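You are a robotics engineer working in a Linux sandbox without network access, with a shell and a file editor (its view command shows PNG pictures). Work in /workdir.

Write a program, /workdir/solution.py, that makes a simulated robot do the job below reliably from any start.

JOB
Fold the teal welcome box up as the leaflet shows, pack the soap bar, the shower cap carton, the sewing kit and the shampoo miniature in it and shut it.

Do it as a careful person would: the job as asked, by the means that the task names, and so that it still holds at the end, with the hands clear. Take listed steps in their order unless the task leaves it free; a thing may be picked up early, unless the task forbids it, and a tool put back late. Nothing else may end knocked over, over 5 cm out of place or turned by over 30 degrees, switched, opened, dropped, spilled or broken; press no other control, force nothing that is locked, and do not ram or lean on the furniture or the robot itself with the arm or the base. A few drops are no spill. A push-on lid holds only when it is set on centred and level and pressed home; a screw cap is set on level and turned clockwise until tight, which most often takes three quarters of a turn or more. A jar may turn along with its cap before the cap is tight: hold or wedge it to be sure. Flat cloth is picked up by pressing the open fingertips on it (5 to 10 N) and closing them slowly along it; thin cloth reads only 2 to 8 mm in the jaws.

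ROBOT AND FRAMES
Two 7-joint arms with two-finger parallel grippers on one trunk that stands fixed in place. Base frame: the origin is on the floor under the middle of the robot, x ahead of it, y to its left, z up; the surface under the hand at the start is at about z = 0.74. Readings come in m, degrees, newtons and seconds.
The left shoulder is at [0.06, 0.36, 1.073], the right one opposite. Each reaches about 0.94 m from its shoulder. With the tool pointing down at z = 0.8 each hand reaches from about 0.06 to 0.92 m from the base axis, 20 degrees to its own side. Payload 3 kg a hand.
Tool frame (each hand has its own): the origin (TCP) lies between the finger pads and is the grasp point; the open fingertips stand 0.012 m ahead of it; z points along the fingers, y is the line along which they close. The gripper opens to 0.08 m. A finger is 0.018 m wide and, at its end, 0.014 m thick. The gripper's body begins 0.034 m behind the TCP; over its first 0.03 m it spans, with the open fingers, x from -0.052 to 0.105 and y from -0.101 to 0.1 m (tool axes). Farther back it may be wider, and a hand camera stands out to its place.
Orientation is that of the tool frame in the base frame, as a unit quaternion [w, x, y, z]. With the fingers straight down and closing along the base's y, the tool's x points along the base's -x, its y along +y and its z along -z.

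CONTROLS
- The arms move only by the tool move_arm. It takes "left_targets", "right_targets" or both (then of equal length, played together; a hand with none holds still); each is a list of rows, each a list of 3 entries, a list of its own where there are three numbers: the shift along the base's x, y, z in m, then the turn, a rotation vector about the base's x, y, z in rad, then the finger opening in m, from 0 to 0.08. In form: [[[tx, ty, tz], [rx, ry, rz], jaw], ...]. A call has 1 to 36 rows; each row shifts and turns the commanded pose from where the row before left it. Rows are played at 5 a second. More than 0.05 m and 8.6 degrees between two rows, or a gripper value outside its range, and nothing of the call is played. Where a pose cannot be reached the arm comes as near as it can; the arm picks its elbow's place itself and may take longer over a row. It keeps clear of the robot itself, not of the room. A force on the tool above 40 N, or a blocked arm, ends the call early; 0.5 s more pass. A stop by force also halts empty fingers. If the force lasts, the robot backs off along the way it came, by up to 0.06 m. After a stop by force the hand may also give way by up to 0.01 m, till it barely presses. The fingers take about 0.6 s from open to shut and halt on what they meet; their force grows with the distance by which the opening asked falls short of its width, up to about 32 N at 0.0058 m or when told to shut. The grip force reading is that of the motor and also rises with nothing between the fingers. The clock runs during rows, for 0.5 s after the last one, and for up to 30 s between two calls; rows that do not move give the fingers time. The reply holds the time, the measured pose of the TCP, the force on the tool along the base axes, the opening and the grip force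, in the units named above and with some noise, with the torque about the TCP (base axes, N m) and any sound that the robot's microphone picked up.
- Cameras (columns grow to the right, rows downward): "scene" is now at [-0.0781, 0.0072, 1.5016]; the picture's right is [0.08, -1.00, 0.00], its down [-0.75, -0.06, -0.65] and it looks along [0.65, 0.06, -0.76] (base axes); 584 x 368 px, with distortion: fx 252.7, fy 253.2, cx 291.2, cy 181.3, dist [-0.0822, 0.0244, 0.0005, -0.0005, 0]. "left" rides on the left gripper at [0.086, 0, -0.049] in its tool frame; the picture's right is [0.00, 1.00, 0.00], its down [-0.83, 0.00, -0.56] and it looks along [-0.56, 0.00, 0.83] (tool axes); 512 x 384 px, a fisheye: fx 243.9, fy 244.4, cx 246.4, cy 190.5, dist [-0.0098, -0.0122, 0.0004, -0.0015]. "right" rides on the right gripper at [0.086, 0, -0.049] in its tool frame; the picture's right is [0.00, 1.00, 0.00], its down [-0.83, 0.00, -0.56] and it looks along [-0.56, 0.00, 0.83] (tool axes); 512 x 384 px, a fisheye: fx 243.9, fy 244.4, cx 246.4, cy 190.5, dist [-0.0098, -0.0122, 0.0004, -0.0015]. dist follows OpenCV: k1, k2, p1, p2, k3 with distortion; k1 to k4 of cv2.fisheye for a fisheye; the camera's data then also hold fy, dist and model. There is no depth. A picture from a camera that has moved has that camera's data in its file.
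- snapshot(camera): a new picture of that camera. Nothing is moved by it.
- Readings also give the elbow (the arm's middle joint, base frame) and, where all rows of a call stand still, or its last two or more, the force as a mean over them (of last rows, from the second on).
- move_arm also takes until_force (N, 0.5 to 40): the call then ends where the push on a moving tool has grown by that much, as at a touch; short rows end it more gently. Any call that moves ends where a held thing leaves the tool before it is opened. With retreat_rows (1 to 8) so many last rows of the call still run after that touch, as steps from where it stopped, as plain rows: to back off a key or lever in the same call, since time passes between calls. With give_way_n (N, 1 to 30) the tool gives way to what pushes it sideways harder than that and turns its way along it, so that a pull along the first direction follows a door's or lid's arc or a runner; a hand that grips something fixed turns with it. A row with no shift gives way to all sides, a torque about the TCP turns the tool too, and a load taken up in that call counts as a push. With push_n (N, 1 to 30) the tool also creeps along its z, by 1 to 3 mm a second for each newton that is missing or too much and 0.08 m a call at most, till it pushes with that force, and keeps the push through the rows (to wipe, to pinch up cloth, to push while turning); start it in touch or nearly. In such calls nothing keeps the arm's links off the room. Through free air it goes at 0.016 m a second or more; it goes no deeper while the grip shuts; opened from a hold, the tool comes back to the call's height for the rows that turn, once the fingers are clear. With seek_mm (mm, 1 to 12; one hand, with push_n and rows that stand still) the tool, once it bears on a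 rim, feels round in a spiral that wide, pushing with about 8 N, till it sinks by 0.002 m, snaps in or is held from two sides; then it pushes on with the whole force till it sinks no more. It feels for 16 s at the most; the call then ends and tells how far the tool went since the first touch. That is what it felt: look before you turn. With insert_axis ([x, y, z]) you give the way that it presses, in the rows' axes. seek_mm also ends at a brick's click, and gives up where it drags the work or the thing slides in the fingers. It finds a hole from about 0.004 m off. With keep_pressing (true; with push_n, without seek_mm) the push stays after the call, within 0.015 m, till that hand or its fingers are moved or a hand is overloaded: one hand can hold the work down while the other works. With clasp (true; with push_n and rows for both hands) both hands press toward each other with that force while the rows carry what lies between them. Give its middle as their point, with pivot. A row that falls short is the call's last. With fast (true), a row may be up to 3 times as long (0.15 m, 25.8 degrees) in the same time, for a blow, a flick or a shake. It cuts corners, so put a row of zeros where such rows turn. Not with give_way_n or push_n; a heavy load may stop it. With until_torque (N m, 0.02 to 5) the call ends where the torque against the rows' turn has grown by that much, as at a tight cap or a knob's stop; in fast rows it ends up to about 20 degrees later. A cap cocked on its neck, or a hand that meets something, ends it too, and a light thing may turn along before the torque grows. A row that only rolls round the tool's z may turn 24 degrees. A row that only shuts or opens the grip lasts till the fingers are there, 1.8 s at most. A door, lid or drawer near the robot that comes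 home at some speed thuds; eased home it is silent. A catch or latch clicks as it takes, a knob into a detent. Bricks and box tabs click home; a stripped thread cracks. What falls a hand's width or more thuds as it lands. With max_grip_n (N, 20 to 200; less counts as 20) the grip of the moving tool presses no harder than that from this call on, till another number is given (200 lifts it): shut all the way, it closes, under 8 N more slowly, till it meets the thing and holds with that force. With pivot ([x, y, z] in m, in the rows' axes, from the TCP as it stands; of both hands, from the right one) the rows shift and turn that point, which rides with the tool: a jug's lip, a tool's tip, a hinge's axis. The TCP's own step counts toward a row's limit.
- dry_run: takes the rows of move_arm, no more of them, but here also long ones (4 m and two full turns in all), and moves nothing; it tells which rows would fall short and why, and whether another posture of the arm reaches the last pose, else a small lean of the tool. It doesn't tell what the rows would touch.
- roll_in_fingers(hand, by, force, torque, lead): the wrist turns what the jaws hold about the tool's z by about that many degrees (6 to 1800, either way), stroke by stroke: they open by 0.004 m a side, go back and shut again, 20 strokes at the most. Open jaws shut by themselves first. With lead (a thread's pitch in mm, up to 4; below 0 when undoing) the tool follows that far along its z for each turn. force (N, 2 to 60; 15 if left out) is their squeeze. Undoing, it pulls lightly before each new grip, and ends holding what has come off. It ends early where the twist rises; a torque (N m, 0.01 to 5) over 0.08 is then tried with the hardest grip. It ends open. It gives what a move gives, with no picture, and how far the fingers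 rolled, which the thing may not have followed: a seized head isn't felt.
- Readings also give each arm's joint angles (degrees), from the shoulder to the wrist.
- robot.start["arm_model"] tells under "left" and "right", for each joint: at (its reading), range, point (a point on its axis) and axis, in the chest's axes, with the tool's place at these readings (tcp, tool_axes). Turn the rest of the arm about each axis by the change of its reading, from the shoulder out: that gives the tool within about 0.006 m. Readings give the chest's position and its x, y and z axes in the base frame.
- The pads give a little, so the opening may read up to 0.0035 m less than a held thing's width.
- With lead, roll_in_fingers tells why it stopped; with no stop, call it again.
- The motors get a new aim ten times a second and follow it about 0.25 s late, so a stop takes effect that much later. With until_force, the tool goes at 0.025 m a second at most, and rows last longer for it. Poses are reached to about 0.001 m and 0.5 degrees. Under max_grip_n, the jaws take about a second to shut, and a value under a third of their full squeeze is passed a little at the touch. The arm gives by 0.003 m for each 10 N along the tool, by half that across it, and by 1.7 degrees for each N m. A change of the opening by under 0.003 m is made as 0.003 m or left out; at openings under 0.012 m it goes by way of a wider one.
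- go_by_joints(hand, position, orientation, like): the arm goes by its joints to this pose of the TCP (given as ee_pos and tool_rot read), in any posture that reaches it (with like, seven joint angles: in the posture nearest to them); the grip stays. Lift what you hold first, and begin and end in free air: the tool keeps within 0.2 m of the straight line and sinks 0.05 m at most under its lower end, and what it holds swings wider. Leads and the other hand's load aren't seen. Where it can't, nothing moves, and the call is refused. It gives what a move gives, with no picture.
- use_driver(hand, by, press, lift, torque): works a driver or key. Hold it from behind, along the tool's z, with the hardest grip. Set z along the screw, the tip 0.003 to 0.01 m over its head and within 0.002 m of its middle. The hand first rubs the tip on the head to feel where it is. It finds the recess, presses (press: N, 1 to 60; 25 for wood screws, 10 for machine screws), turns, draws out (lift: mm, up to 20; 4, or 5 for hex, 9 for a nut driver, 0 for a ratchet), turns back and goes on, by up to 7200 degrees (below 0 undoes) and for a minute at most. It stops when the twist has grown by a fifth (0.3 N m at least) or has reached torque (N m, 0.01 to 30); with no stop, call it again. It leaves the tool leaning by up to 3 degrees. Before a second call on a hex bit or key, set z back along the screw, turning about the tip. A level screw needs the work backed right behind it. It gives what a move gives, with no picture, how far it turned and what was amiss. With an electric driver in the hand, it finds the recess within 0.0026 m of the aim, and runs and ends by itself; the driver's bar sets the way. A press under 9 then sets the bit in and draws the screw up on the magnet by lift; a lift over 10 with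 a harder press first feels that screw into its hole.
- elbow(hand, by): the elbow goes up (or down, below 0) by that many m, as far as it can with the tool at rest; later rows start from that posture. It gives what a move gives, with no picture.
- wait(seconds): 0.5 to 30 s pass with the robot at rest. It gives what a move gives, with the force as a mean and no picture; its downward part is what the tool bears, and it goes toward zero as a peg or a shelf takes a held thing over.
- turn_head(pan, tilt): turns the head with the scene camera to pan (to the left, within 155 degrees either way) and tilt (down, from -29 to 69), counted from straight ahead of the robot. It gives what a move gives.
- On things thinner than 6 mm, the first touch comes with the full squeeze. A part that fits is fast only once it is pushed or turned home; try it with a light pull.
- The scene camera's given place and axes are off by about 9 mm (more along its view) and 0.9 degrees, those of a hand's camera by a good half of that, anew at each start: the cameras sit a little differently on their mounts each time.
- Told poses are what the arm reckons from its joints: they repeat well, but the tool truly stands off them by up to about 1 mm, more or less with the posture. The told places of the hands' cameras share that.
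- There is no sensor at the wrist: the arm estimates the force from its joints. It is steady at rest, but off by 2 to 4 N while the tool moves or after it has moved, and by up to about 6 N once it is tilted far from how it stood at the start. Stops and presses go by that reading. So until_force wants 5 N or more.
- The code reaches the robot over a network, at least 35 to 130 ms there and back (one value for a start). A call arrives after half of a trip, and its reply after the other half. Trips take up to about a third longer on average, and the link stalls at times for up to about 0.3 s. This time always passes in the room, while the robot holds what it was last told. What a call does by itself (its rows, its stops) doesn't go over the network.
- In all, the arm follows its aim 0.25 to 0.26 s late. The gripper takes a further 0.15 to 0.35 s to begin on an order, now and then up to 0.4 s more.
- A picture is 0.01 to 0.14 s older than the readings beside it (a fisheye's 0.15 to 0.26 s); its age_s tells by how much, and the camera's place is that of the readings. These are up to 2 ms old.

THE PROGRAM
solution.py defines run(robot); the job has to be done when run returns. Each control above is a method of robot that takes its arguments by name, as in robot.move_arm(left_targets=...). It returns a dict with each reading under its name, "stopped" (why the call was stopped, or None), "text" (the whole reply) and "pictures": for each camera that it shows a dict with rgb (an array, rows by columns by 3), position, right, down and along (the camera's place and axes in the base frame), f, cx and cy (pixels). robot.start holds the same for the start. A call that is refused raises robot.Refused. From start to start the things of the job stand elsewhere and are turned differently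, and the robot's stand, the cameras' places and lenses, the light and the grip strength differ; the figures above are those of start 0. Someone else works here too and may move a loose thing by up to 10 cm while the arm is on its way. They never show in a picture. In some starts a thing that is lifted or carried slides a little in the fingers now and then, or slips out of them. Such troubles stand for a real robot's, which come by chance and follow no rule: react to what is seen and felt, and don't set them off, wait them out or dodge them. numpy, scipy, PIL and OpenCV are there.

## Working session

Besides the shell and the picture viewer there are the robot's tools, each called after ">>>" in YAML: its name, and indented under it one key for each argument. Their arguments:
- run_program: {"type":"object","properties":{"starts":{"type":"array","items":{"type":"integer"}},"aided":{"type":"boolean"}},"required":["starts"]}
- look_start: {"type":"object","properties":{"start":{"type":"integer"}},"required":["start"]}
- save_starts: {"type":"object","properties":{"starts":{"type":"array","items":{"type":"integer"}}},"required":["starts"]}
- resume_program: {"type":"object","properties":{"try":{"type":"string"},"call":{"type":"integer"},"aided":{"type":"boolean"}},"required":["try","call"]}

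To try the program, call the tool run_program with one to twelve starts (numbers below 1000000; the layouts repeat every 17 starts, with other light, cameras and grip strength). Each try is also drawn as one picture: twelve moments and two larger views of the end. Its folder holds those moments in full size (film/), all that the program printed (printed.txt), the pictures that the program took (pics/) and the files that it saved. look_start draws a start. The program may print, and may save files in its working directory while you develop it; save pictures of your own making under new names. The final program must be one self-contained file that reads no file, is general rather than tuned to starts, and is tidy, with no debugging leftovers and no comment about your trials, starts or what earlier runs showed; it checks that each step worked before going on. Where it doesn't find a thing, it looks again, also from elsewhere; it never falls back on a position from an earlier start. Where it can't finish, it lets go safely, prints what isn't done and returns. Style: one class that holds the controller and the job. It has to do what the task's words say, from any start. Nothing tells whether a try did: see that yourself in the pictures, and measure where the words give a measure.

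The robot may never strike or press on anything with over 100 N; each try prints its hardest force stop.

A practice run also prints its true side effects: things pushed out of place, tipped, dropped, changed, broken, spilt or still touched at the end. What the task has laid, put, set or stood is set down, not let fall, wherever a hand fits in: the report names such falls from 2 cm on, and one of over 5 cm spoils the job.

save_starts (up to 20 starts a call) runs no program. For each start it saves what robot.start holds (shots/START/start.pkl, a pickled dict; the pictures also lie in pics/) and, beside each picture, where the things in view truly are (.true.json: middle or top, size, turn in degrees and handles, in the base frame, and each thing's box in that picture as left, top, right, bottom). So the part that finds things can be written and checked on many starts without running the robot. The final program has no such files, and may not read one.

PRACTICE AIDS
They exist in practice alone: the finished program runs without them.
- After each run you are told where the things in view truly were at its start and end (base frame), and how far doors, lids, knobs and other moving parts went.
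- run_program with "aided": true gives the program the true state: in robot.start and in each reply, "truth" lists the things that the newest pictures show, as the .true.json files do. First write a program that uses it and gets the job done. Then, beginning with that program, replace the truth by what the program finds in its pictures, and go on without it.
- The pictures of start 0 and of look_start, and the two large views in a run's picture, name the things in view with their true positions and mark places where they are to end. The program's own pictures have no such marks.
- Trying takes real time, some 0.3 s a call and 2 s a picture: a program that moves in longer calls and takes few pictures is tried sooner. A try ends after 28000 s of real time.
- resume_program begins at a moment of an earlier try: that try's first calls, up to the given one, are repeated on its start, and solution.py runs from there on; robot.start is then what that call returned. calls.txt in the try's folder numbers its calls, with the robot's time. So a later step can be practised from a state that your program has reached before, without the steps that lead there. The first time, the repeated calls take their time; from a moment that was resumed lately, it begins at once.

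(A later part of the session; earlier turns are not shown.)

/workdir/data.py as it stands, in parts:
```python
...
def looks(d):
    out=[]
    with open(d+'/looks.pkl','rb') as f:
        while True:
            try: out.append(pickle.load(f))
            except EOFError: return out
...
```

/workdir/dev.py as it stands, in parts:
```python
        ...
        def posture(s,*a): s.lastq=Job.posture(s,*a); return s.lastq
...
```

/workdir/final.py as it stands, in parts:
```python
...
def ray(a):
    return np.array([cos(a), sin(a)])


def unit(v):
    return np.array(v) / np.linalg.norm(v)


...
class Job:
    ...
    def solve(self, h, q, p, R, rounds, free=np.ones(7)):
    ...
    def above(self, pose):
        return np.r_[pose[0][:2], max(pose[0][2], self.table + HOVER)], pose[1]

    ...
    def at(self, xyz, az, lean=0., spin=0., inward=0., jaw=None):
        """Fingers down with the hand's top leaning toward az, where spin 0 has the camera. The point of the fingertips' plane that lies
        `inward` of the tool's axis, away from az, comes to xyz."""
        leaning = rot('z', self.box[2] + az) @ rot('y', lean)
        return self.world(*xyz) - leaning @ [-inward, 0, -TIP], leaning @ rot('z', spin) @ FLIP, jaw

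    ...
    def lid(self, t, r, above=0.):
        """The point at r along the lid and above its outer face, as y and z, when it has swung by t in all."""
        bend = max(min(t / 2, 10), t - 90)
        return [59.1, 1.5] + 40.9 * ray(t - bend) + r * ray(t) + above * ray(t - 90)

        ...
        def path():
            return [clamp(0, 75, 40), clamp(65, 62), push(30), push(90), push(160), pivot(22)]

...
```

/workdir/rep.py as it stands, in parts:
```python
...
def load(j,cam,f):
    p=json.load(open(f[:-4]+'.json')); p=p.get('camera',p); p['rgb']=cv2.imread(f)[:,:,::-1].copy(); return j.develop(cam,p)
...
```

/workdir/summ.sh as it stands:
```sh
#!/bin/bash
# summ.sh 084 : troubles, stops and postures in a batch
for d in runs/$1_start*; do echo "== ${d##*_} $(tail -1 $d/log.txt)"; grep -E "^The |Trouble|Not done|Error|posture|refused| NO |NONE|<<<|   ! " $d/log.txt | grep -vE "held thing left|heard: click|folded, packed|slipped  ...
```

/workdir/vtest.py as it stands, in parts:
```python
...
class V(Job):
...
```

```bash
cd /workdir; cp final.py sol_v5.py
./summ.sh 086; for s in 97 99 100 101 107 109 110 111 112 113 115 116; do echo == $s; sed -n '/== shut/,$p' runs/086_start$s/log.txt | grep -E "held F|swing.hol|press\.|ok|NO" | cut -c1-190; done
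```

```text
== start100 end #970 1673.6 real 2126
 posture #34 ['raise_sides', 'set_panel', 'locate', 'view'] right [ 2. -1. 10. 149. 0. 32. -80.] room 25 [ 28. -1. -16. 149. -1. 32. -79.]
 ! #74 stopped in row 9 (right hand): 40 N 
The right side: the right hand was stopped.
 ! #89 stopped in row 7 (right hand): 40 N 
The right side: the right hand was stopped.
 ! #104 stopped in row 7 (right hand): 40 N 
The right side: the right hand was stopped.
 ! #119 stopped in row 7 (right hand): 40 N 
The right side: the right hand was stopped.
#357 L18 l 2 ok 592 5/0 531,-193,201 [ 0.3 -0.2 0.2] WT=10/4 IW=0/8 <<<
#390 L19 l 2 ok 579 6/0 532,-194,201 [-0.1 -0.6 0.1] FW=32/30 WT=12/6 IW=0/10 <<<
#945 L55 l 2 ok 449 1/0 529,-177,199 [-1.9 -0.3 0.2] lfe=78/90 WT=90/79 IW=90/99 BW=86/86 LID=101/88 FLAP=60/90 <<<
== start101 end #988 1709.5 real 2178
 refused #24 go_by_joints it found no way there; nothing moved
 posture #305 ['fold_ears', 'fold_ear'] right [ 2. -10. 13. 171. 8. 11. -3.] room 3 [ 1. -10. 14. 171. 8. 12. -3.]
== start107 end #1060 1851.5 real 2376
 ! #89 stopped in row 6 (right hand): 40 N 
The left side: the right hand was stopped.
#410 L17 l 2 ok 552 5/0 535,-200,-161 [-2.3 -2. -0.2] FW=29/29 WT=21/14 IW=0/9 <<<
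#1035 L57 l 2 ok 389 4/0 535,-196,-161 [-2. -0.4 -0.3] lfe=77/90 WT=90/80 IW=90/99 BW=86/86 LID=101/86 FLAP=58/90 <<<
== start109 end #958 1643.5 real 2095
 refused #495 go_by_joints it found no way there; nothing moved
The left lid wing: it found no way there; nothing moved.
The soap bar: it is not where it was.
#933 L56 l 2 ok 428 7/0 535,-187,199 [-0.1 0.9 -0.4] WT=90/80 IW=90/99 BW=85/86 LID=100/88 FLAP=59/90 <<<
== start110 end #999 1765.1 real 2202
The shampoo miniature: it was missed or lost, or the hand was stopped.
#826 L49 shampoo NONE truth [559. 161. 755.]
#829 L50 shampoo NONE truth [559. 161. 755.]
The shampoo miniature: it was missed or lost, or the hand was stopped.
== start111 end #1047 1870.4 real 2357
 posture #41 ['raise_sides', 'set_panel', 'fold_panel'] right [ 23. 31. -0. 106. 0. 44. 94.] room 7 [ 23. 31. 0. 106. 0. 44. 94.]
== start112 end #977 1687.9 real 2114
 ! #156 stopped in row 5 (right hand): 40 N 
The right side: the right hand was stopped.
 ! #174 stopped in row 2 (right hand): 40 N 
The right side: the right hand was stopped.
 ! #216 stopped in row 9 (right hand): 40 N 
The right side: the right hand was stopped.
#407 L19 l 2 ok 584 5/0 541,-192,-160 [ 0.4 -0.3 0.3] FW=30/30 WT=14/9 IW=0/8 <<<
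#951 L56 l 2 ok 439 2/0 538,-188,-160 [-1.6 0.5 0.3] WT=90/80 IW=90/99 BW=87/86 LID=101/87 FLAP=60/90 <<<
== start113 end #935 1616.7 real 2062
 ! #78 stopped in row 9 (right hand): 40 N 
The right side: the right hand was stopped.
 ! #93 stopped in row 7 (right hand): 40 N 
The right side: the right hand was stopped.
 ! #466 left hand out of reach, approached as far as the arm can: row 1 (row 1: the arm can't take that pose
 ! #550 stopped in row 2 (right hand): 40 N 
The right lid wing: the right hand was stopped.
#910 L52 l 2 ok 437 7/0 536,-188,200 [-0.9 0.1 -0. ] lfe=77/90 WT=90/80 IW=90/99 BW=86/86 LID=100/88 FLAP=60/90 <<<
== start115 end #986 1696.9 real 2184
 posture #209 ['fold_ears', 'fold_ear'] right [ -5. -9. 13. 169. 11. 12. -12.] room 5 [ -6. -9. 14. 169. 12. 12. -13.]
 ! #584 stopped in row 3 (right hand): 40 N 
The right lid wing: the right hand was stopped.
#961 L53 l 2 ok 442 4/0 509,-187,-160 [-0.8 -0.6 -0.3] lfe=77/90 WT=90/80 IW=90/99 BW=86/86 LID=102/87 FLAP=58/90 <<<
== start116 end #916 1540.2 real 1978
 posture #13 ['survey', 'locate', 'view'] right [-10. -0. 10. 146. 0. 34. -4.] room 28 [ 16. -0. -17. 146. -0. 34. -4.]
 ! #98 stopped in row 9 (right hand): 40 N 
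The right side: the right hand was stopped.
#384 L18 l 2 ok 625 4/0 539,-191,200 [-0.6 -1. 0.1] FW=31/31 WT=15/7 IW=0/9 <<<
== start97 end #905 1579.0 real 2025
 ! #162 stopped in row 10 (right hand): 40 N 
The right side: the right hand was stopped.
#880 L51 l 2 ok 426 2/0 535,-172,-160 [-1.2 0.3 0.2] lfe=77/90 WT=90/82 BW=86/86 LID=101/88 FLAP=60/90 <<<
== start99 end #1029 1729.3 real 2260
 ! #351 stopped in row 6 (left hand): 40 N 
The front wall: the left hand was stopped.
 ! #503 left hand out of reach, approached as far as the arm can: row 1 (row 1: the arm can't take that pose
#635 L23 r 2 ok 515 18/0 534,-190,198 [ 3.4 -0.3 -0.6] WT=90/80 IW=90/99 rw=96/? <<<
 ! #941 the right forearm leant on something, up to 5 N
== 97
#804 Tswing.hol:1052 L [ -0.2 -57.6  44.3] F[ 2 -5 23] w50.0 g0 | FW=91
   held Fy -5 -5 -5 -3 -3 -4 -4 | Fz 23 23 23 22 22 23 24 | y 0.0 0.1 0.3 0.8 0.7 0.9 1.2
#833 Tswing.hol:1066 L [ -0.1 -50.5  49.6] F[ 1 -2 19] w50.0 g0 | 
   held Fy -2 -2 -2 -2 -1 -2 -2 -1 -2 -1 -2 -2 -2 -1 -2 -2 | Fz 20 19 19 19 19 20 19 19 20 20 19 20 19 20 20 20 | y 0.0 0.0 0.0 0.0 0.0 0.0 0.0 0.1 0.1 0.1 0.1 0.2 0.2 0.2 0.2 0.2
#880 L51 l 2 ok 426 2/0 535,-172,-160 [-1.2  0.3  0.2] lfe=77/90 WT=90/82 BW=86/86 LID=101/88 FLAP=60/90  <<<
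#886 Tpress.shi:1085 L [ -0.1 -50.4  44.6] F[ 0 -3  5] w70.0 g0 | LID=93 FLAP=86
#894 Tpress.hol:1088 L [ -0.4 -50.3  43.7] F[ 1 -2 24] w70.0 g0 | WT=90 IW=91 FLAP=85
#903 L52 l 2 ok 418 3/0 536,-173,-160 [-0.4  0.1 -0.1] BW=88/87 LID=94/93  
== 99
#926 Tswing.hol:1052 L [  0.2 -57.7  45.4] F[ 3 -6 22] w50.4 g0 | WT=80 lw=98
   held Fy -2 -3 -3 -3 -3 -4 -3 | Fz 21 22 21 21 21 21 22 | y 0.0 -0.3 -0.4 -0.5 -0.3 -0.2 -0.4
#956 Tswing.hol:1066 L [ -0.7 -50.7  50.8] F[ 1 -2 21] w50.4 g0 | 
   held Fy -1 -2 -2 -1 -2 -2 -2 -1 -2 -2 -2 -2 -2 -2 -2 -2 | Fz 20 20 20 20 20 20 20 20 20 21 20 20 20 21 20 21 | y 0.0 0.0 0.1 -0.0 0.1 0.1 0.0 0.1 0.1 0.0 0.0 -0.0 -0.0 -0.0 -0.0 -0.0
#1003 L55 l 2 ok 467 8/0 542,-192,199 [ 0.9 -0.8 -0.4] WT=90/80 IW=90/99 BW=86/86 LID=92/88 FLAP=63/90  
#1009 Tpress.shi:1085 L [ -0.3 -50.1  45.4] F[ 0 -2  5] w69.9 g1 | LS=90 LID=93 FLAP=86
#1018 Tpress.hol:1088 L [  0.2 -50.6  44.6] F[ 0 -1 24] w69.9 g0 | WT=90 IW=91
#1027 L56 l 2 ok 482 10/0 542,-192,199 [ 1.  -0.2 -0.7] BW=86/87 LID=96/93  
== 100
#869 Tswing.hol:1052 L [ -0.2 -57.3  44.7] F[ 3 -6 23] w50.2 g1 | 
   held Fy -2 -3 -2 -4 -3 -2 -1 | Fz 21 22 21 22 22 21 20 | y 0.0 -0.1 -0.3 -0.4 -0.4 -0.3 0.1
#898 Tswing.hol:1066 L [  0.5 -50.3  50.1] F[ 1 -2 20] w49.9 g0 | 
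   held Fy -2 -2 -2 -2 -2 -2 -2 -2 -2 -2 -2 -2 -2 -2 -2 -2 | Fz 19 19 20 19 20 19 20 20 19 20 20 19 20 20 20 20 | y 0.0 0.1 0.1 0.1 0.1 0.1 0.2 0.1 0.1 0.0 0.0 0.0 0.0 -0.1 0.0 0.0
#945 L55 l 2 ok 449 1/0 529,-177,199 [-1.9 -0.3  0.2] lfe=78/90 WT=90/79 IW=90/99 BW=86/86 LID=101/88 FLAP=60/90  <<<
#951 Tpress.shi:1085 L [  0.2 -50.5  45.1] F[ 0 -2  6] w70.0 g0 | LID=93 lw=96 rw=95 FLAP=86
#959 Tpress.hol:1088 L [  0.2 -49.6  44. ] F[ 1 -3 24] w70.0 g0 | WT=88 IW=92 FLAP=85
#968 L56 l 2 ok 424 3/0 531,-179,199 [-0.  -1.2  0.1] lfe=79/90 BW=88/87 LID=94/93  
== 101
#888 Tswing.hol:1052 L [ -0.1 -57.   45.3] F[ 1 -4 23] w50.4 g1 | 
   held Fy -3 -4 -5 -3 -3 -3 -3 | Fz 22 24 24 23 24 23 22 | y 0.0 -0.5 -1.1 -0.8 -0.2 -0.3 -0.2
#916 Tswing.hol:1066 L [  0.3 -50.2  50.7] F[ 1 -1 20] w49.9 g0 | 
   held Fy 0 -0 -1 -1 -1 -1 0 -0 -0 -1 -1 -0 -1 -1 -0 -1 | Fz 19 19 20 19 20 19 19 19 20 20 19 20 20 20 19 20 | y 0.0 0.1 0.1 0.1 0.1 -0.0 0.1 0.1 0.1 0.1 0.1 0.1 0.1 0.1 0.1 0.1
#963 L55 l 2 ok 424 6/0 498,-163,200 [ 0.8 -1.1 -0. ] WT=90/80 IW=90/99 BW=85/86 LID=93/89 FLAP=64/89  
#969 Tpress.shi:1085 L [  0.3 -50.4  44.5] F[ 0 -3  7] w70.1 g0 | LID=93 FLAP=87
#977 Tpress.hol:1088 L [  0.3 -49.4  43.6] F[ 1 -3 25] w70.1 g0 | WT=89 IW=92 FLAP=85
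#986 L56 l 2 ok 439 7/0 498,-163,200 [ 0. -1. -0.] BW=87/87 LID=95/93  
== 107
#959 Tswing.hol:1052 L [ -0.1 -57.1  44.8] F[ 0 -6 23] w50.2 g0 | 
   held Fy -5 -3 -3 -3 -3 -2 -2 | Fz 22 21 21 22 21 21 22 | y 0.0 -0.5 -0.4 -0.4 -0.3 -0.1 -0.1
#988 Tswing.hol:1066 L [ -0. -50.  50.] F[ 0 -4 20] w50.2 g0 | 
   held Fy -4 -3 -3 -3 -3 -4 -3 -3 -4 -4 -4 -3 -3 -3 -3 -4 | Fz 20 20 19 20 20 20 20 20 21 21 20 20 20 20 20 20 | y 0.0 0.0 0.0 -0.1 0.0 0.1 0.1 0.1 0.1 0.1 0.1 0.1 0.1 0.1 0.1 0.1
#1035 L57 l 2 ok 389 4/0 535,-196,-161 [-2.  -0.4 -0.3] lfe=77/90 WT=90/80 IW=90/99 BW=86/86 LID=101/86 FLAP=58/90  <<<
#1041 Tpress.shi:1085 L [ -0.1 -49.8  44.9] F[ 0 -4  8] w69.9 g0 | LID=93 lw=94 FLAP=87
#1049 Tpress.hol:1088 L [  0.  -49.8  43.7] F[ 1 -2 24] w69.9 g0 | WT=88 IW=93 FLAP=85
#1058 L58 l 2 ok 426 6/0 537,-197,-160 [-0.4 -0.3 -0.4] lfe=78/90 BW=87/87 LID=94/93  
== 109
#857 Tswing.hol:1052 L [  0.2 -57.7  44.7] F[ 2 -6 22] w50.5 g0 | 
   held Fy -4 -5 -5 -5 -5 -5 -5 | Fz 22 22 22 22 22 22 22 | y 0.0 -0.4 -0.4 -0.3 -0.5 -0.4 -0.3
#886 Tswing.hol:1066 L [  0.  -50.9  50.2] F[ 1 -3 20] w50.2 g0 | 
   held Fy -3 -3 -3 -2 -3 -3 -3 -3 -3 -3 -3 -3 -3 -3 -3 -3 | Fz 20 20 20 20 20 20 20 20 20 20 20 20 20 20 20 20 | y 0.0 0.0 0.0 0.0 -0.1 -0.2 -0.1 -0.1 0.0 -0.1 -0.1 -0.1 -0.1 -0.1 -0.1 -0.1
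#933 L56 l 2 ok 428 7/0 535,-187,199 [-0.1  0.9 -0.4] WT=90/80 IW=90/99 BW=85/86 LID=100/88 FLAP=59/90  <<<
#939 Tpress.shi:1085 L [  0.1 -49.7  45.3] F[ 1 -4  6] w69.9 g0 | LID=93 FLAP=86
#947 Tpress.hol:1088 L [ -0.5 -49.6  44.1] F[ 0 -2 24] w69.9 g0 | WT=88 IW=92 FLAP=85
#956 L57 l 2 ok 481 9/0 536,-188,199 [ 0.6  0.8 -0.1] BW=86/87 LID=95/93  
== 110
#898 Tswing.hol:1052 L [ -0.3 -58.1  44.1] F[ 1 -6 22] w50.4 g0 | 
   held Fy -3 -2 -3 -3 -3 -3 -5 | Fz 22 22 23 23 23 22 24 | y 0.0 0.0 -0.1 -0.1 -0.0 0.4 0.6
#927 Tswing.hol:1066 L [ -0.4 -50.5  50.3] F[ 2 -3 20] w50.4 g0 | 
   held Fy -2 -2 -2 -3 -2 -2 -3 -2 -3 -3 -3 -3 -2 -3 -3 -3 | Fz 20 20 20 20 19 19 20 20 20 20 20 20 20 20 20 20 | y 0.0 0.0 0.0 0.1 0.2 0.2 0.1 0.2 0.1 0.1 0.1 0.1 0.1 0.1 0.1 0.1
#974 L60 l 2 ok 513 6/0 539,-187,200 [-0.2  0.6 -0. ] WT=90/79 IW=90/99 BW=86/86 LID=91/87 FLAP=63/90  
#980 Tpress.shi:1085 L [ -0.  -50.2  44.7] F[1 0 5] w69.8 g0 | WT=80 LID=93 lw=88 rw=96 FLAP=86
#988 Tpress.hol:1088 L [  0.4 -49.9  43.8] F[ 1 -2 23] w69.8 g0 | WT=88 IW=92
#997 L61 l 2 ok 467 8/0 539,-188,201 [-0.4  0.   0.2] BW=87/87 LID=94/93  
== 111
#946 Tswing.hol:1052 L [ -0.3 -57.5  45.2] F[ 2 -6 22] w50.6 g1 | 
   held Fy -0 -2 -1 -2 -0 -0 -0 | Fz 20 21 22 22 22 21 22 | y 0.0 -0.5 -0.5 -0.3 -0.3 -0.2 -0.2
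#975 Tswing.hol:1066 L [ -0.1 -50.2  49.9] F[ 1 -4 21] w50.4 g0 | LID=0
   held Fy -2 -2 -3 -3 -3 -3 -2 -2 -2 -2 -3 -2 -2 -2 -3 -2 | Fz 21 21 21 21 21 21 20 21 21 21 21 21 21 21 21 21 | y 0.0 0.0 0.0 0.0 0.0 0.0 0.0 0.0 0.0 0.0 0.0 0.1 0.1 0.1 0.1 0.2
#1022 L56 l 2 ok 445 8/0 540,-191,200 [-0.   0.1 -0.2] lfe=75/90 WT=90/80 IW=90/99 BW=84/86 LID=92/88 FLAP=62/90  
#1028 Tpress.shi:1085 L [ -0.1 -50.8  45.1] F[-1 -2  6] w70.1 g0 | LID=93 rw=96 FLAP=86
#1036 Tpress.hol:1088 L [ -0.1 -49.8  44.1] F[ 0  0 23] w69.9 g0 | WT=88 IW=93 FLAP=85
#1045 L57 l 2 ok 463 9/0 541,-192,200 [ 0.9 -0.7 -0.3] lfe=77/90 BW=86/87 LID=96/93  
== 112
#875 Tswing.hol:1052 L [  0.1 -57.4  44.5] F[ 1 -4 22] w50.4 g0 | 
   held Fy -2 -1 -2 -1 -1 -1 -0 | Fz 21 20 20 20 20 20 20 | y 0.0 0.0 -0.1 0.0 0.1 0.5 0.2
#904 Tswing.hol:1066 L [ -1.9 -51.   48.7] F[-1 -2 19] w50.4 g0 | 
   held Fy -1 -1 -2 -2 -1 -1 -1 -1 -2 -2 -2 -2 -2 -2 -2 -2 | Fz 18 18 19 19 18 18 18 19 18 19 19 19 19 19 18 18 | y 0.0 0.0 -0.1 0.0 0.0 0.0 0.1 0.0 0.1 0.1 0.1 0.1 0.1 0.1 0.2 0.2
#951 L56 l 2 ok 439 2/0 538,-188,-160 [-1.6  0.5  0.3] WT=90/80 IW=90/99 BW=87/86 LID=101/87 FLAP=60/90  <<<
#957 Tpress.shi:1085 L [ -0.4 -50.3  45.2] F[ 1 -2  7] w70.1 g0 | LID=93 FLAP=86
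#966 Tpress.hol:1088 L [  0.3 -50.   43.8] F[ 2 -2 24] w70.1 g0 | WT=89 IW=92 FLAP=85
#975 L57 l 2 ok 440 4/0 540,-189,-159 [-0.8  0.1  0.3] BW=89/87 LID=93/93  
== 113
#834 Tswing.hol:1052 L [ -0.6 -57.9  44.9] F[ 1 -7 23] w50.3 g0 | 
   held Fy -4 -4 -4 -3 -4 -4 -3 | Fz 22 21 22 21 22 22 22 | y 0.0 -0.0 -0.4 -0.1 -0.1 -0.1 -0.0
#863 Tswing.hol:1066 L [  0.4 -50.5  50.7] F[ 1 -2 20] w50.7 g0 | 
   held Fy -1 -1 -1 -2 -2 -2 -2 -2 -2 -2 -2 -2 -2 -2 -2 -2 | Fz 20 20 20 21 20 20 20 20 20 21 20 20 21 21 20 20 | y 0.0 0.0 0.0 0.0 0.0 0.0 0.0 0.0 0.0 0.0 -0.1 -0.1 -0.1 -0.1 -0.1 -0.1
#910 L52 l 2 ok 437 7/0 536,-188,200 [-0.9  0.1 -0. ] lfe=77/90 WT=90/80 IW=90/99 BW=86/86 LID=100/88 FLAP=60/90  <<<
#916 Tpress.shi:1085 L [  0.3 -50.5  45.6] F[ 3 -3  7] w70.0 g0 | LID=93 FLAP=87
#924 Tpress.hol:1088 L [  0.2 -49.9  44.4] F[ 0 -2 24] w70.0 g0 | WT=88 IW=92 FLAP=85
#933 L53 l 2 ok 481 9/0 537,-189,200 [ 0.3 -0.1 -0. ] lfe=77/90 BW=87/87 LID=95/93  
== 115
#885 Tswing.hol:1052 L [  0.4 -57.4  45.3] F[ 2 -5 23] w50.0 g0 | 
   held Fy -1 -3 -3 -2 -2 -2 -2 | Fz 22 22 22 22 22 21 22 | y 0.0 -0.3 -0.5 -0.5 -0.3 -0.4 -0.4
#914 Tswing.hol:1066 L [ -0.4 -50.3  50.4] F[ 1 -2 20] w50.0 g0 | 
   held Fy -2 -1 -1 -2 -2 -2 -2 -2 -1 -2 -2 -2 -1 -2 -1 -2 | Fz 20 19 20 20 20 19 20 20 20 20 20 20 20 20 20 20 | y 0.0 0.0 0.0 0.0 0.0 -0.1 0.1 0.1 0.1 0.1 0.1 0.1 0.1 0.1 0.1 0.1
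#961 L53 l 2 ok 442 4/0 509,-187,-160 [-0.8 -0.6 -0.3] lfe=77/90 WT=90/80 IW=90/99 BW=86/86 LID=102/87 FLAP=58/90  <<<
#967 Tpress.shi:1085 L [ -0.1 -50.2  45.2] F[ 0 -4  6] w70.0 g0 | LID=93 FLAP=86
#975 Tpress.hol:1088 L [ -0.1 -50.4  44.3] F[ 0 -2 24] w70.0 g0 | WT=88 IW=92 FLAP=85
#984 L54 l 2 ok 453 7/0 510,-188,-160 [ 0.3 -0.2 -0.3] lfe=77/90 BW=87/87 LID=95/93  
== 116
#814 Tswing.hol:1052 L [ -0.1 -57.4  44.1] F[ 2 -6 23] w50.2 g0 | 
   held Fy -2 -3 -3 -3 -2 -2 -2 | Fz 21 22 22 21 21 22 22 | y 0.0 -0.3 -0.5 -0.6 -0.4 -0.2 -0.2
#844 Tswing.hol:1066 L [  0.1 -50.7  49.2] F[ 1 -3 20] w49.9 g0 | 
   held Fy -3 -3 -3 -3 -3 -3 -3 -3 -3 -3 -3 -4 -3 -4 -3 -4 | Fz 20 20 20 20 20 20 20 20 20 20 20 20 17 18 17 18 | y 0.0 0.0 0.1 0.0 0.1 -0.0 0.0 0.0 0.0 -0.1 -0.1 -0.1 -0.8 -0.8 -0.8 -0.7
#891 L52 l 2 ok 489 5/0 532,-175,199 [-1.6  0.9  0.2] lfe=77/90 WT=90/79 IW=90/100 BW=85/86 LID=92/88 FLAP=64/90  
#897 Tpress.shi:1085 L [ -0.1 -50.3  44.7] F[ 0 -1  7] w69.9 g0 | WT=80 LID=93 FLAP=86
#905 Tpress.hol:1088 L [ -0.4 -49.8  43.5] F[ 1 -3 24] w70.2 g0 | WT=89 IW=92
#914 L53 l 2 ok 455 6/0 533,-177,199 [-1.4 -0.  -0. ] lfe=77/90 BW=87/87 LID=94/93  
```

```bash
cd /workdir && sed -n '/== pack/,/== shut/p' runs/086_start110/log.txt | tail -22 | cut -c1-170; grep -B3 -A3 "forearm leant" runs/086_start99/log.txt | cut -c1-170; python - <<'EOF'
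import sys; sys.path.insert(0,'/workdir')
from vtest import *
ims=[cv2.imdecode(l['pics'][0]['rgb'],1)[:,:,::-1] for l in data.looks('runs/086_start110') if l['kind']=='item' and l['name'].startswith('sham')][:9]
while len(ims)%3: ims.append(ims[0]*0)
cv2.imwrite('/tmp/a.png',np.vstack([np.hstack(ims[k:k+3]) for k in range(0,len(ims),3)]))
EOF
```

```text
#810 L47 shampoo  [575. 212.  36.   4.] local [-171. -363.] err [-7.7 -0.6] -4 z0 tilt 0
#815 L48 shampoo  [578. 213.  42.   4.] local [-173. -364.] err [-10.3  -0.1] 0 z0 tilt 0
#818 carry.gri:968 L [-173.6 -364.1    9.7] F[-1 -2  1] w31.3 g20 | 
   ! #820 stopped in row 4 (left hand): the held thing left the tool; the commanded pose is now the measured o
The shampoo miniature: it was missed or lost, or the hand was stopped.
#826 L49 shampoo NONE  truth [559. 161. 755.]
#829 L50 shampoo NONE  truth [559. 161. 755.]
#832 L51 shampoo  [563. 164.  33.   4.] local [-142. -323.] err [-4.6  0.1] -1 z-3 tilt 5
#837 L52 shampoo  [568. 168.  34.   4.] local [-149. -325.] err [-11.3  -0.6] -0 z-3 tilt 5
#840 carry.gri:968 L [-149.  -325.2    9.4] F[-1 -1  2] w31.7 g21 | 
   ! #842 stopped in row 9 (left hand): the held thing left the tool; the commanded pose is now the measured o
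The shampoo miniature: it was missed or lost, or the hand was stopped.
#848 L53 shampoo  [559.  21.  28.   4.] local [ -89. -190.] err [-7.6  0.3] 0 z4 tilt 0
#853 L54 shampoo  [556.  20.  25.   4.] local [ -86. -190.] err [-4.3  0.3] -2 z4 tilt 0
#856 carry.gri:968 L [ -86.5 -190.1    9.8] F[ 0 -2  0] w31.7 g20 | 
#864 set_d.gri:988 L [-0.5 40.3 12.6] F[0 0 1] w39.6 g0 | 
#869 L55 shampoo  [ 556. -225.   22.    4.] local [-2. 39.] err [-5.5 -0.2] 0 z1 tilt 0
#869 L56 l 1 ok 242 5/0 540,-188,200 [-0.1  0.7  0.2] WT=90/79 IW=90/100  
#883 L57 shampoo  [ 550. -205.   22.    4.] local [-3. 20.] err [-6.6 -1.3] 2 z0 tilt 0
#883 L58 l 1 ok 245 5/0 541,-188,200 [0.1 0.6 0.2] WT=90/79 IW=90/100  
#889 L59 l 2 ok 591 6/0 540,-189,200 [-0.1 -0.2  0.4] WT=90/79 IW=90/100  
== shut #889
#931 swing.gri:1054 R [  0.3 210.4  13. ] F[-2 -4  2] w2.9 g20 | 
   held Fy -2 -3 -3 -3 -3 -4 -3 | Fz 21 22 21 21 21 21 22 | y 0.0 -0.3 -0.4 -0.5 -0.3 -0.2 -0.4
#939 Theld L [ -0.6 -57.   45.6] F[ 1 -3 22] w50.4 g0 R [  0.7 121.6 143.2] F[0 1 1] w2.9 g20 | BW=53 LID=12 rw=96 FLAP=61
   ! #941 the right forearm leant on something, up to 5 N
#942 Tswing.fol:1059 R [ -0.1 190.8  82.1] F[-3 -1  2] w2.9 g20 | BW=27 LID=2 FLAP=64
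#943 swing.gri:1060 R [ -0.2 191.3  82.1] F[-2 -1  1] w51.9 g0 | 
#946 Tswing.fol:1062 R [ -0.  244.4 106.7] F[-2  1  2] w51.9 g0 | FLAP=51
```

View /tmp/a.png

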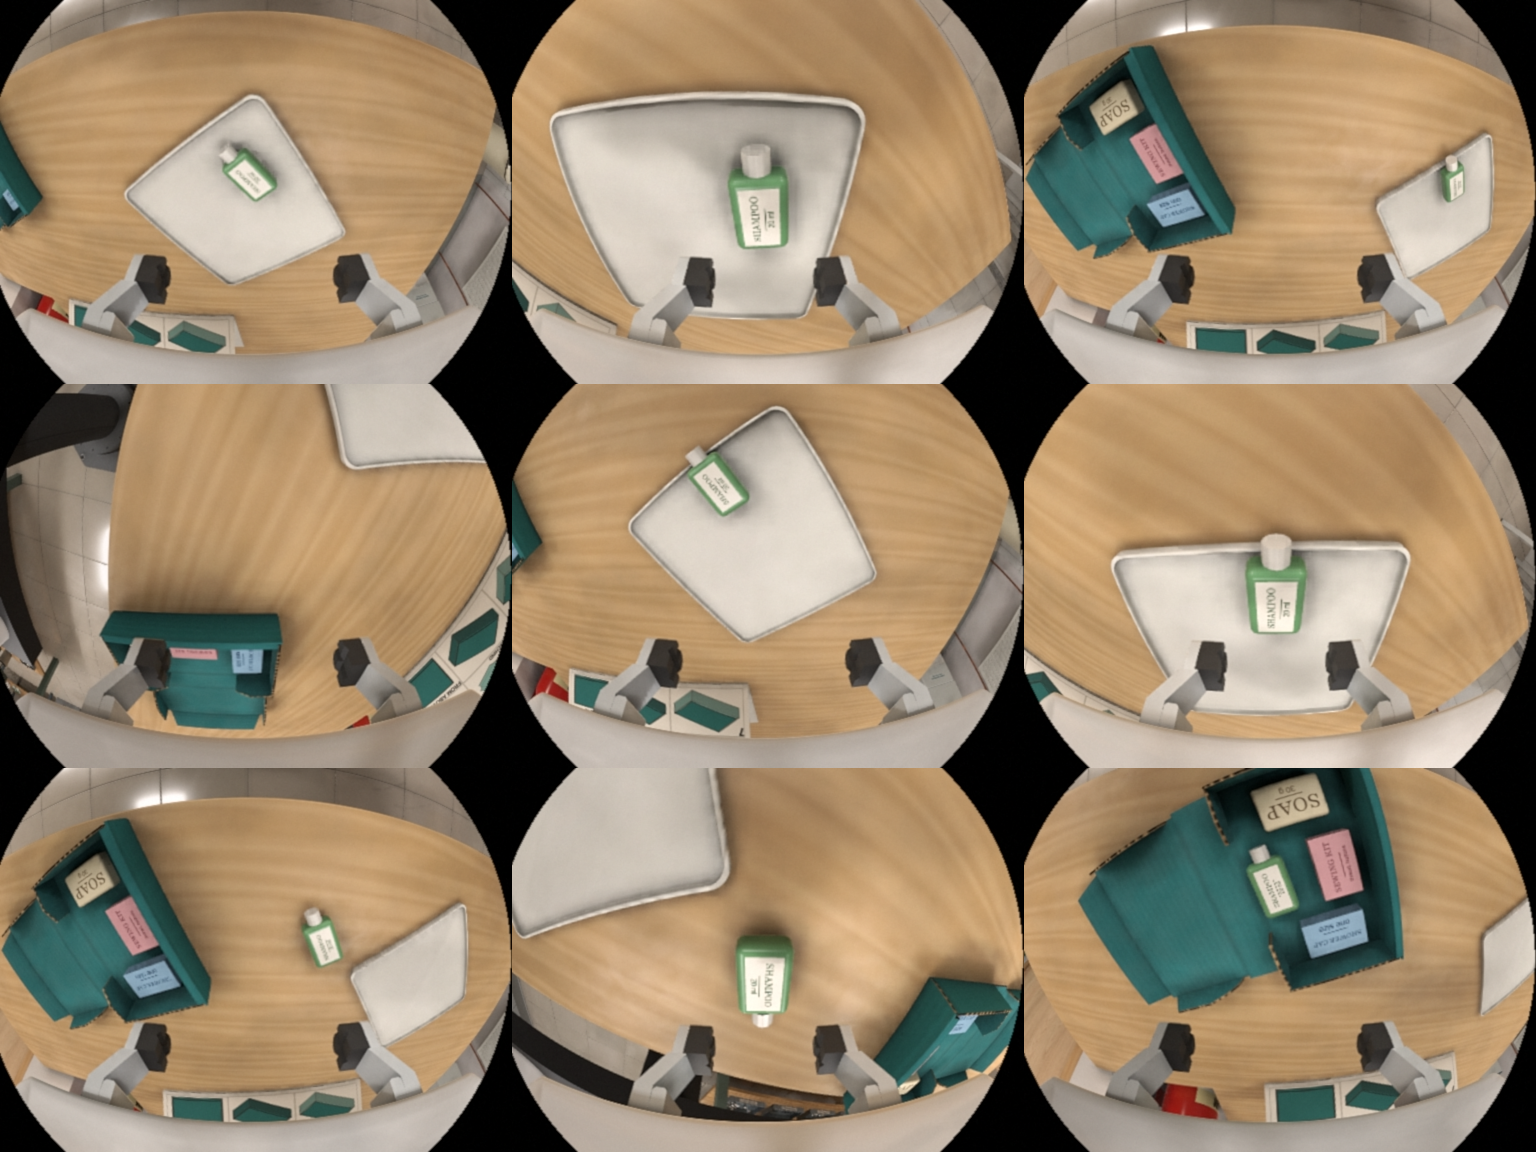

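```bash
cd /workdir && grep -h "   ! " runs/08*/log.txt | sed -E 's/#[0-9]+ //; s/[0-9]+/N/g' | cut -c1-90 | sort | uniq -c | sort -rn | head -20; grep "leant" runs/*/log.txt runs/*/printed.txt | cut -c1-150 | head; sed -n '936,944p' runs/086_start99/calls.txt; ls runs/086_start99/film; python - <<'EOF'
import pickle,numpy as np
s=pickle.load(open('/workdir/shots/14/start.pkl','rb'))
for h in('left','right'):
    m=s['arm_model'][h]; print(h,m['at']); print(np.round(m['point'],3).tolist(),np.round(m['axis'],2).tolist(),m['tcp'])
EOF
```

```text
    146    ! stopped in row N (left hand): the held thing left the tool; the commanded pose is now
    113    ! stopped in row N (left hand): the force on the tool passed its limit at N N (the read
     52    ! stopped in row N (right hand): the force on the tool passed its limit at N N (the rea
     47    ! heard: click, click
      8    ! left hand out of reach, approached as far as the arm can: row N (row N: the arm would
      6    ! left hand out of reach, approached as far as the arm can: row N (row N: the arm is st
      5    ! left hand out of reach, approached as far as the arm can: row N (row N: joint N at it
      3    ! left hand out of reach, approached as far as the arm can: row N (row N: the arm can't
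      1    ! the right forearm leant on something, up to N N
runs/086_start99/log.txt:   ! #941 the right forearm leant on something, up to 5 N
936 1606.2 s move_arm
937 1607.7 s move_arm
938 1609.6 s move_arm
939 1609.7 s snapshot
940 1618.3 s wait
941 1620.4 s move_arm
942 1620.5 s snapshot
943 1622.0 s move_arm
944 1623.0 s move_arm
00_0s.png
01_187s.png
02_818s.png
03_849s.png
04_868s.png
05_1018s.png
06_1364s.png
07_1620s.png
08_1653s.png
09_1659s.png
10_1669s.png
11_1729s.png
left [20.62, -3.62, 5.19, 132.04, 0.43, 51.6, 25.59]
[[0.06, 0.36, 0.0], [0.06, 0.36, 0.0], [0.041, 0.367, 0.315], [0.115, 0.331, 0.321], [0.433, 0.179, 0.146], [0.433, 0.179, 0.146], [0.512, 0.141, 0.039]] [[0.0, 0.0, -1.0], [0.35, 0.94, 0.0], [0.06, -0.02, -1.0], [0.44, 0.9, 0.01], [-0.71, 0.34, 0.62], [0.43, 0.9, -0.0], [0.0, 0.0, 1.0]] [0.5121, 0.1409, -0.0606]
right [6.03, -18.59, 5.85, 153.59, 2.66, 44.93, 9.75]
[[0.06, -0.36, 0.0], [0.06, -0.36, 0.0], [-0.04, -0.371, 0.3], [0.036, -0.354, 0.326], [0.36, -0.295, 0.112], [0.36, -0.295, 0.112], [0.447, -0.28, 0.005]] [[0.0, 0.0, 1.0], [-0.1, 0.99, 0.0], [-0.32, -0.03, 0.95], [-0.2, 0.98, -0.03], [0.7, 0.12, -0.71], [-0.17, 0.99, 0.0], [0.0, 0.0, -1.0]] [0.4473, -0.2798, -0.0949]
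```

```bash
cd /workdir && python -c "
import cv2
im=cv2.imread('runs/086_start99/film/07_1620s.png'); print(im.shape); cv2.imwrite('/tmp/a.png',im)"; grep -h "out of reach" runs/08[3-6]*/log.txt | cut -c1-170
```

```text
(400, 640, 3)
   ! #946 left hand out of reach, approached as far as the arm can: row 3 (row 3: the arm is stretched; short by 0.027 m
   ! #963 left hand out of reach, approached as far as the arm can: row 5 (row 5: joint 6 at its end (1 is at the should
   ! #966 left hand out of reach, approached as far as the arm can: row 3 (row 3: joint 6 at its end (1 is at the should
   ! #985 left hand out of reach, approached as far as the arm can: row 1 (row 1: joint 6 at its end (1 is at the should
   ! #1005 left hand out of reach, approached as far as the arm can: row 2 (row 2: joint 6 at its end (1 is at the should
   ! #1024 left hand out of reach, approached as far as the arm can: row 2 (row 2: joint 6 at its end (1 is at the should
   ! #519 left hand out of reach, approached as far as the arm can: row 1 (row 1: the arm can't take that pose from this
   ! #466 left hand out of reach, approached as far as the arm can: row 1 (row 1: the arm can't take that pose
   ! #503 left hand out of reach, approached as far as the arm can: row 1 (row 1: the arm can't take that pose
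```

View /tmp/a.png

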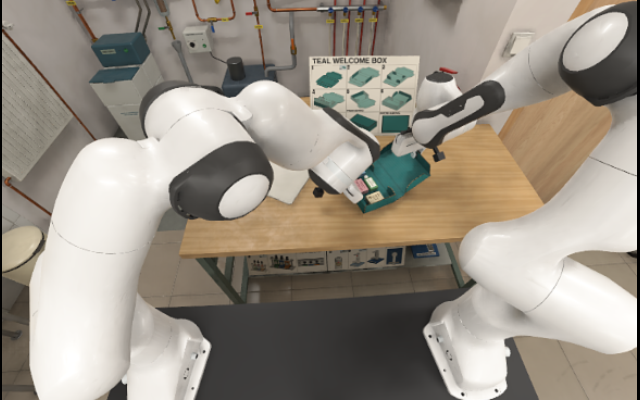

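```bash
cd /workdir && cat > /tmp/dist.py <<'EOF'
import sys; sys.path.insert(0,'/workdir')
from vtest import *
def points(j,h,q):
    model,start=j.robot.start['arm_model'][h],j.robot.start
    R,t=np.eye(3),np.array(start['chest position']); P=[];A=[]
    for i in range(7):
        a=R@unit(model['axis'][i]); p=R@model['point'][i]+t; P.append(p); A.append(a)
        T=Rotation.from_rotvec(a*np.radians(q[i]-model['at'][i])).as_matrix(); R,t=T@R,T@(t-p)+p
    return np.array(P+[R@model['tcp']+t])*1000,A
def cloud(P,A):
    L=lambda a,b:np.linspace(a,b,12)
    return np.vstack([L(P[3],P[4]),L(P[4]-50*A[5],P[4]+50*A[5]),L(P[4],P[6]),L(P[6]+40*unit(P[6]-P[7]),P[7]+90*unit(P[6]-P[7]))])
j=V(R)
for box in ([541,-191,200],[498,-162,200],[560,-170,200],[510,-187,200]):
  j.box=np.array(box,float)
  def clamp(t,flap,spin): return j.at((0,*(j.lid(t,108.4)+12*ray(t+flap))),90,90-t-flap,spin,0,None)
  def push(t):
      if t<72: return j.at((0,*(j.lid(t,109.9,1.5)-20*ray(72))),90,37,spin,40,52)
      if t<143: return j.at((0,*j.lid(t,np.interp(t,[72,100,143],[90,85,56]),1.5)),90,37,spin,40,52)
      return j.at((0,*j.lid(t,42,1.5)),90,37,spin,26,52)
  rooms={}
  for spin in (90,-90):
      path=[clamp(0,75,spin),clamp(65,62,spin),push(30),push(90),push(160),j.at((0,61.6,27),90,22,spin,-26,52)]
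      rooms[spin]=j.posture('right',[j.above(path[0]),*path])
  spin=max(rooms,key=lambda s:rooms[s][1]); q=rooms[spin][0][None]
  out=[]
  for t,fl in ((0,75),(30,69),(50,65),(65,62),(65,57)):
      q,_=j.solve('right',q,*clamp(t,fl,spin)[:2],20); C=cloud(*points(j,'right',q[0])); row=[]
      for lean,x in ((32,0),(38,0),(45,0),(32,-50),(32,50)):
          pose=j.at((x,-66,41),-90,lean,0,-8.7); ql=j.posture('left',[j.above(pose),pose])[0][None]; ql,_=j.solve('left',ql,*pose[:2],10); D=cloud(*points(j,'left',ql[0]))
          d=np.linalg.norm(C[:,None]-D[None],axis=2); i,k=np.unravel_index(d.argmin(),d.shape); row.append('%.0f(%d,%d)'%(d.min(),i//12,k//12))
      print(box,spin,t,fl,row,q[0].round(),'wrist',points(j,'right',q[0])[0][4].round())
EOF
python /tmp/dist.py
```

```text
[541, -191, 200] -90 0 75 ['303(1,1)', '305(1,1)', '321(1,1)', '301(1,1)', '311(1,1)'] [-13.  35.   7. 119.  16.  35. -41.] wrist [ 551. -414.  980.]
[541, -191, 200] -90 30 69 ['215(1,1)', '220(1,1)', '244(1,1)', '222(1,1)', '218(1,1)'] [ 13.  22. -13. 130.  -9.  25. -10.] wrist [ 507. -352. 1036.]
[541, -191, 200] -90 50 65 ['173(1,1)', '181(1,1)', '209(1,1)', '187(1,1)', '172(1,1)'] [ 34.  17. -28. 133. -34.  31.  17.] wrist [ 492. -301. 1072.]
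[541, -191, 200] -90 65 62 ['133(1,1)', '140(1,1)', '171(1,1)', '151(1,1)', '131(1,1)'] [ 46.  16. -32. 132. -47.  41.  34.] wrist [ 482. -243. 1087.]
[541, -191, 200] -90 65 57 ['143(1,1)', '150(1,1)', '180(1,1)', '160(1,1)', '141(1,1)'] [ 43.  15. -31. 133. -42.  38.  28.] wrist [ 482. -256. 1091.]
[498, -162, 200] -90 0 75 ['288(1,1)', '295(1,1)', '335(1,3)', '289(1,1)', '290(1,1)'] [-11.  30.   8. 128.  20.  29. -42.] wrist [ 509. -383.  980.]
[498, -162, 200] -90 30 69 ['209(1,1)', '222(1,1)', '297(1,3)', '220(1,1)', '203(1,1)'] [ 20.  18. -16. 138. -10.  23.  -6.] wrist [ 466. -330. 1037.]
[498, -162, 200] -90 50 65 ['173(1,1)', '190(1,1)', '261(3,3)', '191(1,1)', '163(1,1)'] [ 41.  12. -30. 139. -37.  32.  24.] wrist [ 455. -279. 1076.]
[498, -162, 200] -90 65 62 ['130(1,1)', '148(1,1)', '216(3,3)', '145(3,1)', '119(1,1)'] [ 50.  11. -31. 138. -48.  44.  39.] wrist [ 445. -217. 1091.]
[498, -162, 200] -90 65 57 ['142(1,1)', '158(1,1)', '228(3,3)', '156(3,1)', '130(1,1)'] [ 48.  10. -31. 139. -44.  41.  34.] wrist [ 446. -232. 1096.]
[560, -170, 200] -90 0 75 ['301(1,1)', '306(1,1)', '323(1,1)', '301(1,1)', '308(1,1)'] [-11.  37.   8. 115.  16.  36. -38.] wrist [ 569. -396.  979.]
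[560, -170, 200] -90 30 69 ['214(1,1)', '222(1,1)', '245(1,1)', '223(1,1)', '216(1,1)'] [ 14.  25. -12. 126.  -8.  28.  -9.] wrist [ 527. -333. 1036.]
[560, -170, 200] -90 50 65 ['169(1,1)', '179(1,1)', '207(1,1)', '184(1,1)', '167(1,1)'] [ 35.  20. -26. 128. -31.  33.  16.] wrist [ 510. -279. 1071.]
[560, -170, 200] -90 65 62 ['127(1,1)', '137(1,1)', '167(1,1)', '147(1,1)', '124(1,1)'] [ 47.  19. -31. 128. -43.  42.  32.] wrist [ 499. -220. 1086.]
[560, -170, 200] -90 65 57 ['138(1,1)', '147(1,1)', '176(1,1)', '156(1,1)', '135(1,1)'] [ 44.  18. -29. 128. -38.  40.  26.] wrist [ 499. -234. 1090.]
[510, -187, 200] -90 0 75 ['296(1,1)', '294(1,1)', '335(1,3)', '295(1,1)', '304(1,1)'] [-13.  32.   8. 125.  18.  31. -43.] wrist [ 521. -407.  980.]
[510, -187, 200] -90 30 69 ['211(1,1)', '217(1,1)', '292(1,3)', '220(1,1)', '212(1,1)'] [ 15.  19. -14. 136. -10.  23.  -9.] wrist [ 477. -350. 1036.]
[510, -187, 200] -90 50 65 ['175(1,1)', '185(1,1)', '261(3,3)', '190(1,1)', '171(1,1)'] [ 37.  13. -30. 138. -38.  30.  21.] wrist [ 464. -301. 1074.]
[510, -187, 200] -90 65 62 ['134(1,1)', '145(1,1)', '216(3,3)', '152(3,1)', '130(1,1)'] [ 48.  12. -32. 137. -50.  42.  37.] wrist [ 455. -241. 1090.]
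[510, -187, 200] -90 65 57 ['144(1,1)', '155(1,1)', '228(3,3)', '163(1,1)', '140(1,1)'] [ 45.  11. -31. 138. -45.  39.  32.] wrist [ 455. -255. 1094.]
```

```bash
cd /workdir && grep -B4 -A3 "out of reach" runs/086_start99/log.txt runs/086_start113/log.txt | cut -d/ -f3- | cut -c1-150; grep -B3 -A4 "refused" runs/086_start109/log.txt runs/086_start101/log.txt | cut -d/ -f3- | cut -c1-150; sed -n 3,24p runs/086_start100/log.txt | cut -c1-130
```

```text
log.txt-#496 Tlock_.pin:921 L [  0.1 -55.7   6.9] F[-1  0 -2] w9.2 g22 | 
log.txt-#498 Tlock_.pin:921 L [ -0.2 -55.4   6.9] F[-1  2  0] w9.2 g22 | WT=75 IW=106
log.txt-#500 Tlock_.pin:921 L [ -0.4 -54.7   8. ] F[-2  0  2] w10.1 g21 | WT=78 IW=102 BW=2
log.txt-#502 Tlock_.pin:921 L [ -0.4 -54.3   8.2] F[-2 -4  6] w11.3 g21 | 
log.txt:   ! #503 left hand out of reach, approached as far as the arm can: row 1 (row 1: the arm can't take that pose
log.txt-#504 Tlock_.gri:916 L [ -0.5 -53.   10.2] F[-3  0 -1] w17.0 g0 | BW=-0
log.txt-#507 Tlock_.gri:918 L [  0.6 -58.2   7.2] F[ 0 -1 -2] w9.5 g22 | 
log.txt-#509 Tlock_.pin:921 L [  0.2 -56.6   7.1] F[ 2 -5 10] w9.5 g21 | 
--
log.txt-#459 Tlock_.pin:921 L [ -0.1 -56.2   6.7] F[1 1 1] w9.2 g19 | 
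log.txt-#461 Tlock_.pin:921 L [ -0.2 -55.1   6.5] F[1 2 3] w9.5 g19 | FW=90 WT=74 IW=106
log.txt-#463 Tlock_.pin:921 L [ -0.4 -54.8   8.1] F[1 2 6] w9.9 g21 | WT=77 IW=104 BW=2
log.txt-#465 Tlock_.pin:921 L [ -0.7 -54.6   8.1] F[ 2 -2  9] w11.2 g22 | 
log.txt:   ! #466 left hand out of reach, approached as far as the arm can: row 1 (row 1: the arm can't take that pose
log.txt-#467 Tlock_.gri:916 L [ -0.7 -54.2   9.7] F[ 2 -2  0] w17.0 g0 | IW=102 BW=-0
log.txt-#470 Tlock_.gri:918 L [  0.1 -56.7   7.1] F[ 1 -1  0] w9.5 g24 | WT=79
log.txt-#472 Tlock_.pin:921 L [  0.  -55.9   7.2] F[ 1 -3 11] w9.5 g24 | 
log.txt-== raise_lid_rim #457
log.txt-#463 L18 r 2 ok 539 7/0 543,-209,201 [-0.1  0.4 -0.1] WT=90/79 IW=90/100  
log.txt-#493 L19 r 2 ok 401 12/0 539,-210,200 [-0.5  0.2  0.1] WT=90/79 IW=90/100 lw=15/?  
log.txt:   refused #495 go_by_joints it found no way there; nothing moved
log.txt-The left lid wing: it found no way there; nothing moved.
log.txt-#502 L20 r 2 ok 406 12/0 539,-209,200 [-0.2  0.7 -0. ] WT=90/79 IW=90/100 lw=15/?  
log.txt-#532 L21 r 2 ok 419 18/0 535,-212,200 [-0.6 -0.4  0.3] WT=90/79 IW=90/99 lw=97/?  
log.txt-#562 L22 r 2 ok 508 14/0 539,-211,200 [ 0.5  0.  -0.1] FW=81/89 WT=90/79 IW=90/99 rw=15/?  
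--
log.txt-== survey #0
log.txt-#14 L1 r 3 ok 948 0/0 417,-292,209 [ 0.5 -0.2 -0.1]   
log.txt-== raise_sides #14
log.txt:   refused #24 go_by_joints it found no way there; nothing moved
log.txt-#27 L3 l 3 ok 935 1/0 417,-293,209 [ 0.5 -1.4  0. ]   
log.txt-#56 L4 l 2 ok 567 4/0 414,-296,209 [-0.  -1.2 -0.1] LS=15/15  
log.txt-#83 L5 l 2 ok 620 11/0 414,-295,209 [ 0.8 -1.1 -0.1] LS=59/60  
log.txt-#100 L6 l 2 ok 565 10/1 412,-297,209 [ 0.1 -1.2 -0.4] LS=92/91  
== raise_sides #14
The right side: the edge slipped off the pad.
   posture #34 ['raise_sides', 'set_panel', 'locate', 'view'] right [  2.  -1.  10. 149.   0.  32. -80.] room 25 [ 28.  -1. -16. 1
#38 L3 r 2 ok 532 3/0 484,-91,271 [ 1.1 -0.2 -0.3] RS=7/7  
#66 L4 r 2 ok 545 11/0 485,-88,271 [ 1.1  0.1 -0.5] RS=57/57  
   ! #74 stopped in row 9 (right hand): the force on the tool passed its limit at 40 N (the readings are from
The right side: the right hand was stopped.
#81 L5 r 2 ok 478 5/0 488,-63,269 [ 0.5 -0.5 -0.4] RS=76/76  
   ! #89 stopped in row 7 (right hand): the force on the tool passed its limit at 40 N (the readings are from
The right side: the right hand was stopped.
#96 L6 r 2 ok 498 5/0 493,-40,267 [ 1.6 -0.4 -0.3] RS=81/81  
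   ! #104 stopped in row 7 (right hand): the force on the tool passed its limit at 40 N (the readings are from
The right side: the right hand was stopped.
#111 L7 r 2 ok 525 5/0 495,-33,267 [ 1.4 -0.7 -0.4] RS=83/83  
   ! #119 stopped in row 7 (right hand): the force on the tool passed its limit at 40 N (the readings are from
The right side: the right hand was stopped.
#127 L8 r 2 ok 529 4/0 495,-31,267 [ 1.1 -0.5 -0.7] RS=84/84  
#144 L9 r 2 ok 566 7/0 495,-30,267 [ 0.9 -0.8 -0.5] RS=93/92  
#149 slide.gri:802 R [97.1  0.  21.9] F[0 0 0] w2.9 g20 | 
#152 slide.gri:805 R [96.5  0.6 22. ] F[0 1 1] w35.9 g0 | 
#159 L10 r 2 ok 547 2/0 540,-192,200 [-0.1 -1.  -0.3] RS=91/90  
#170 L11 l 3 ok 914 2/0 540,-191,200 [ 0.  -0.5  0.1]   
```

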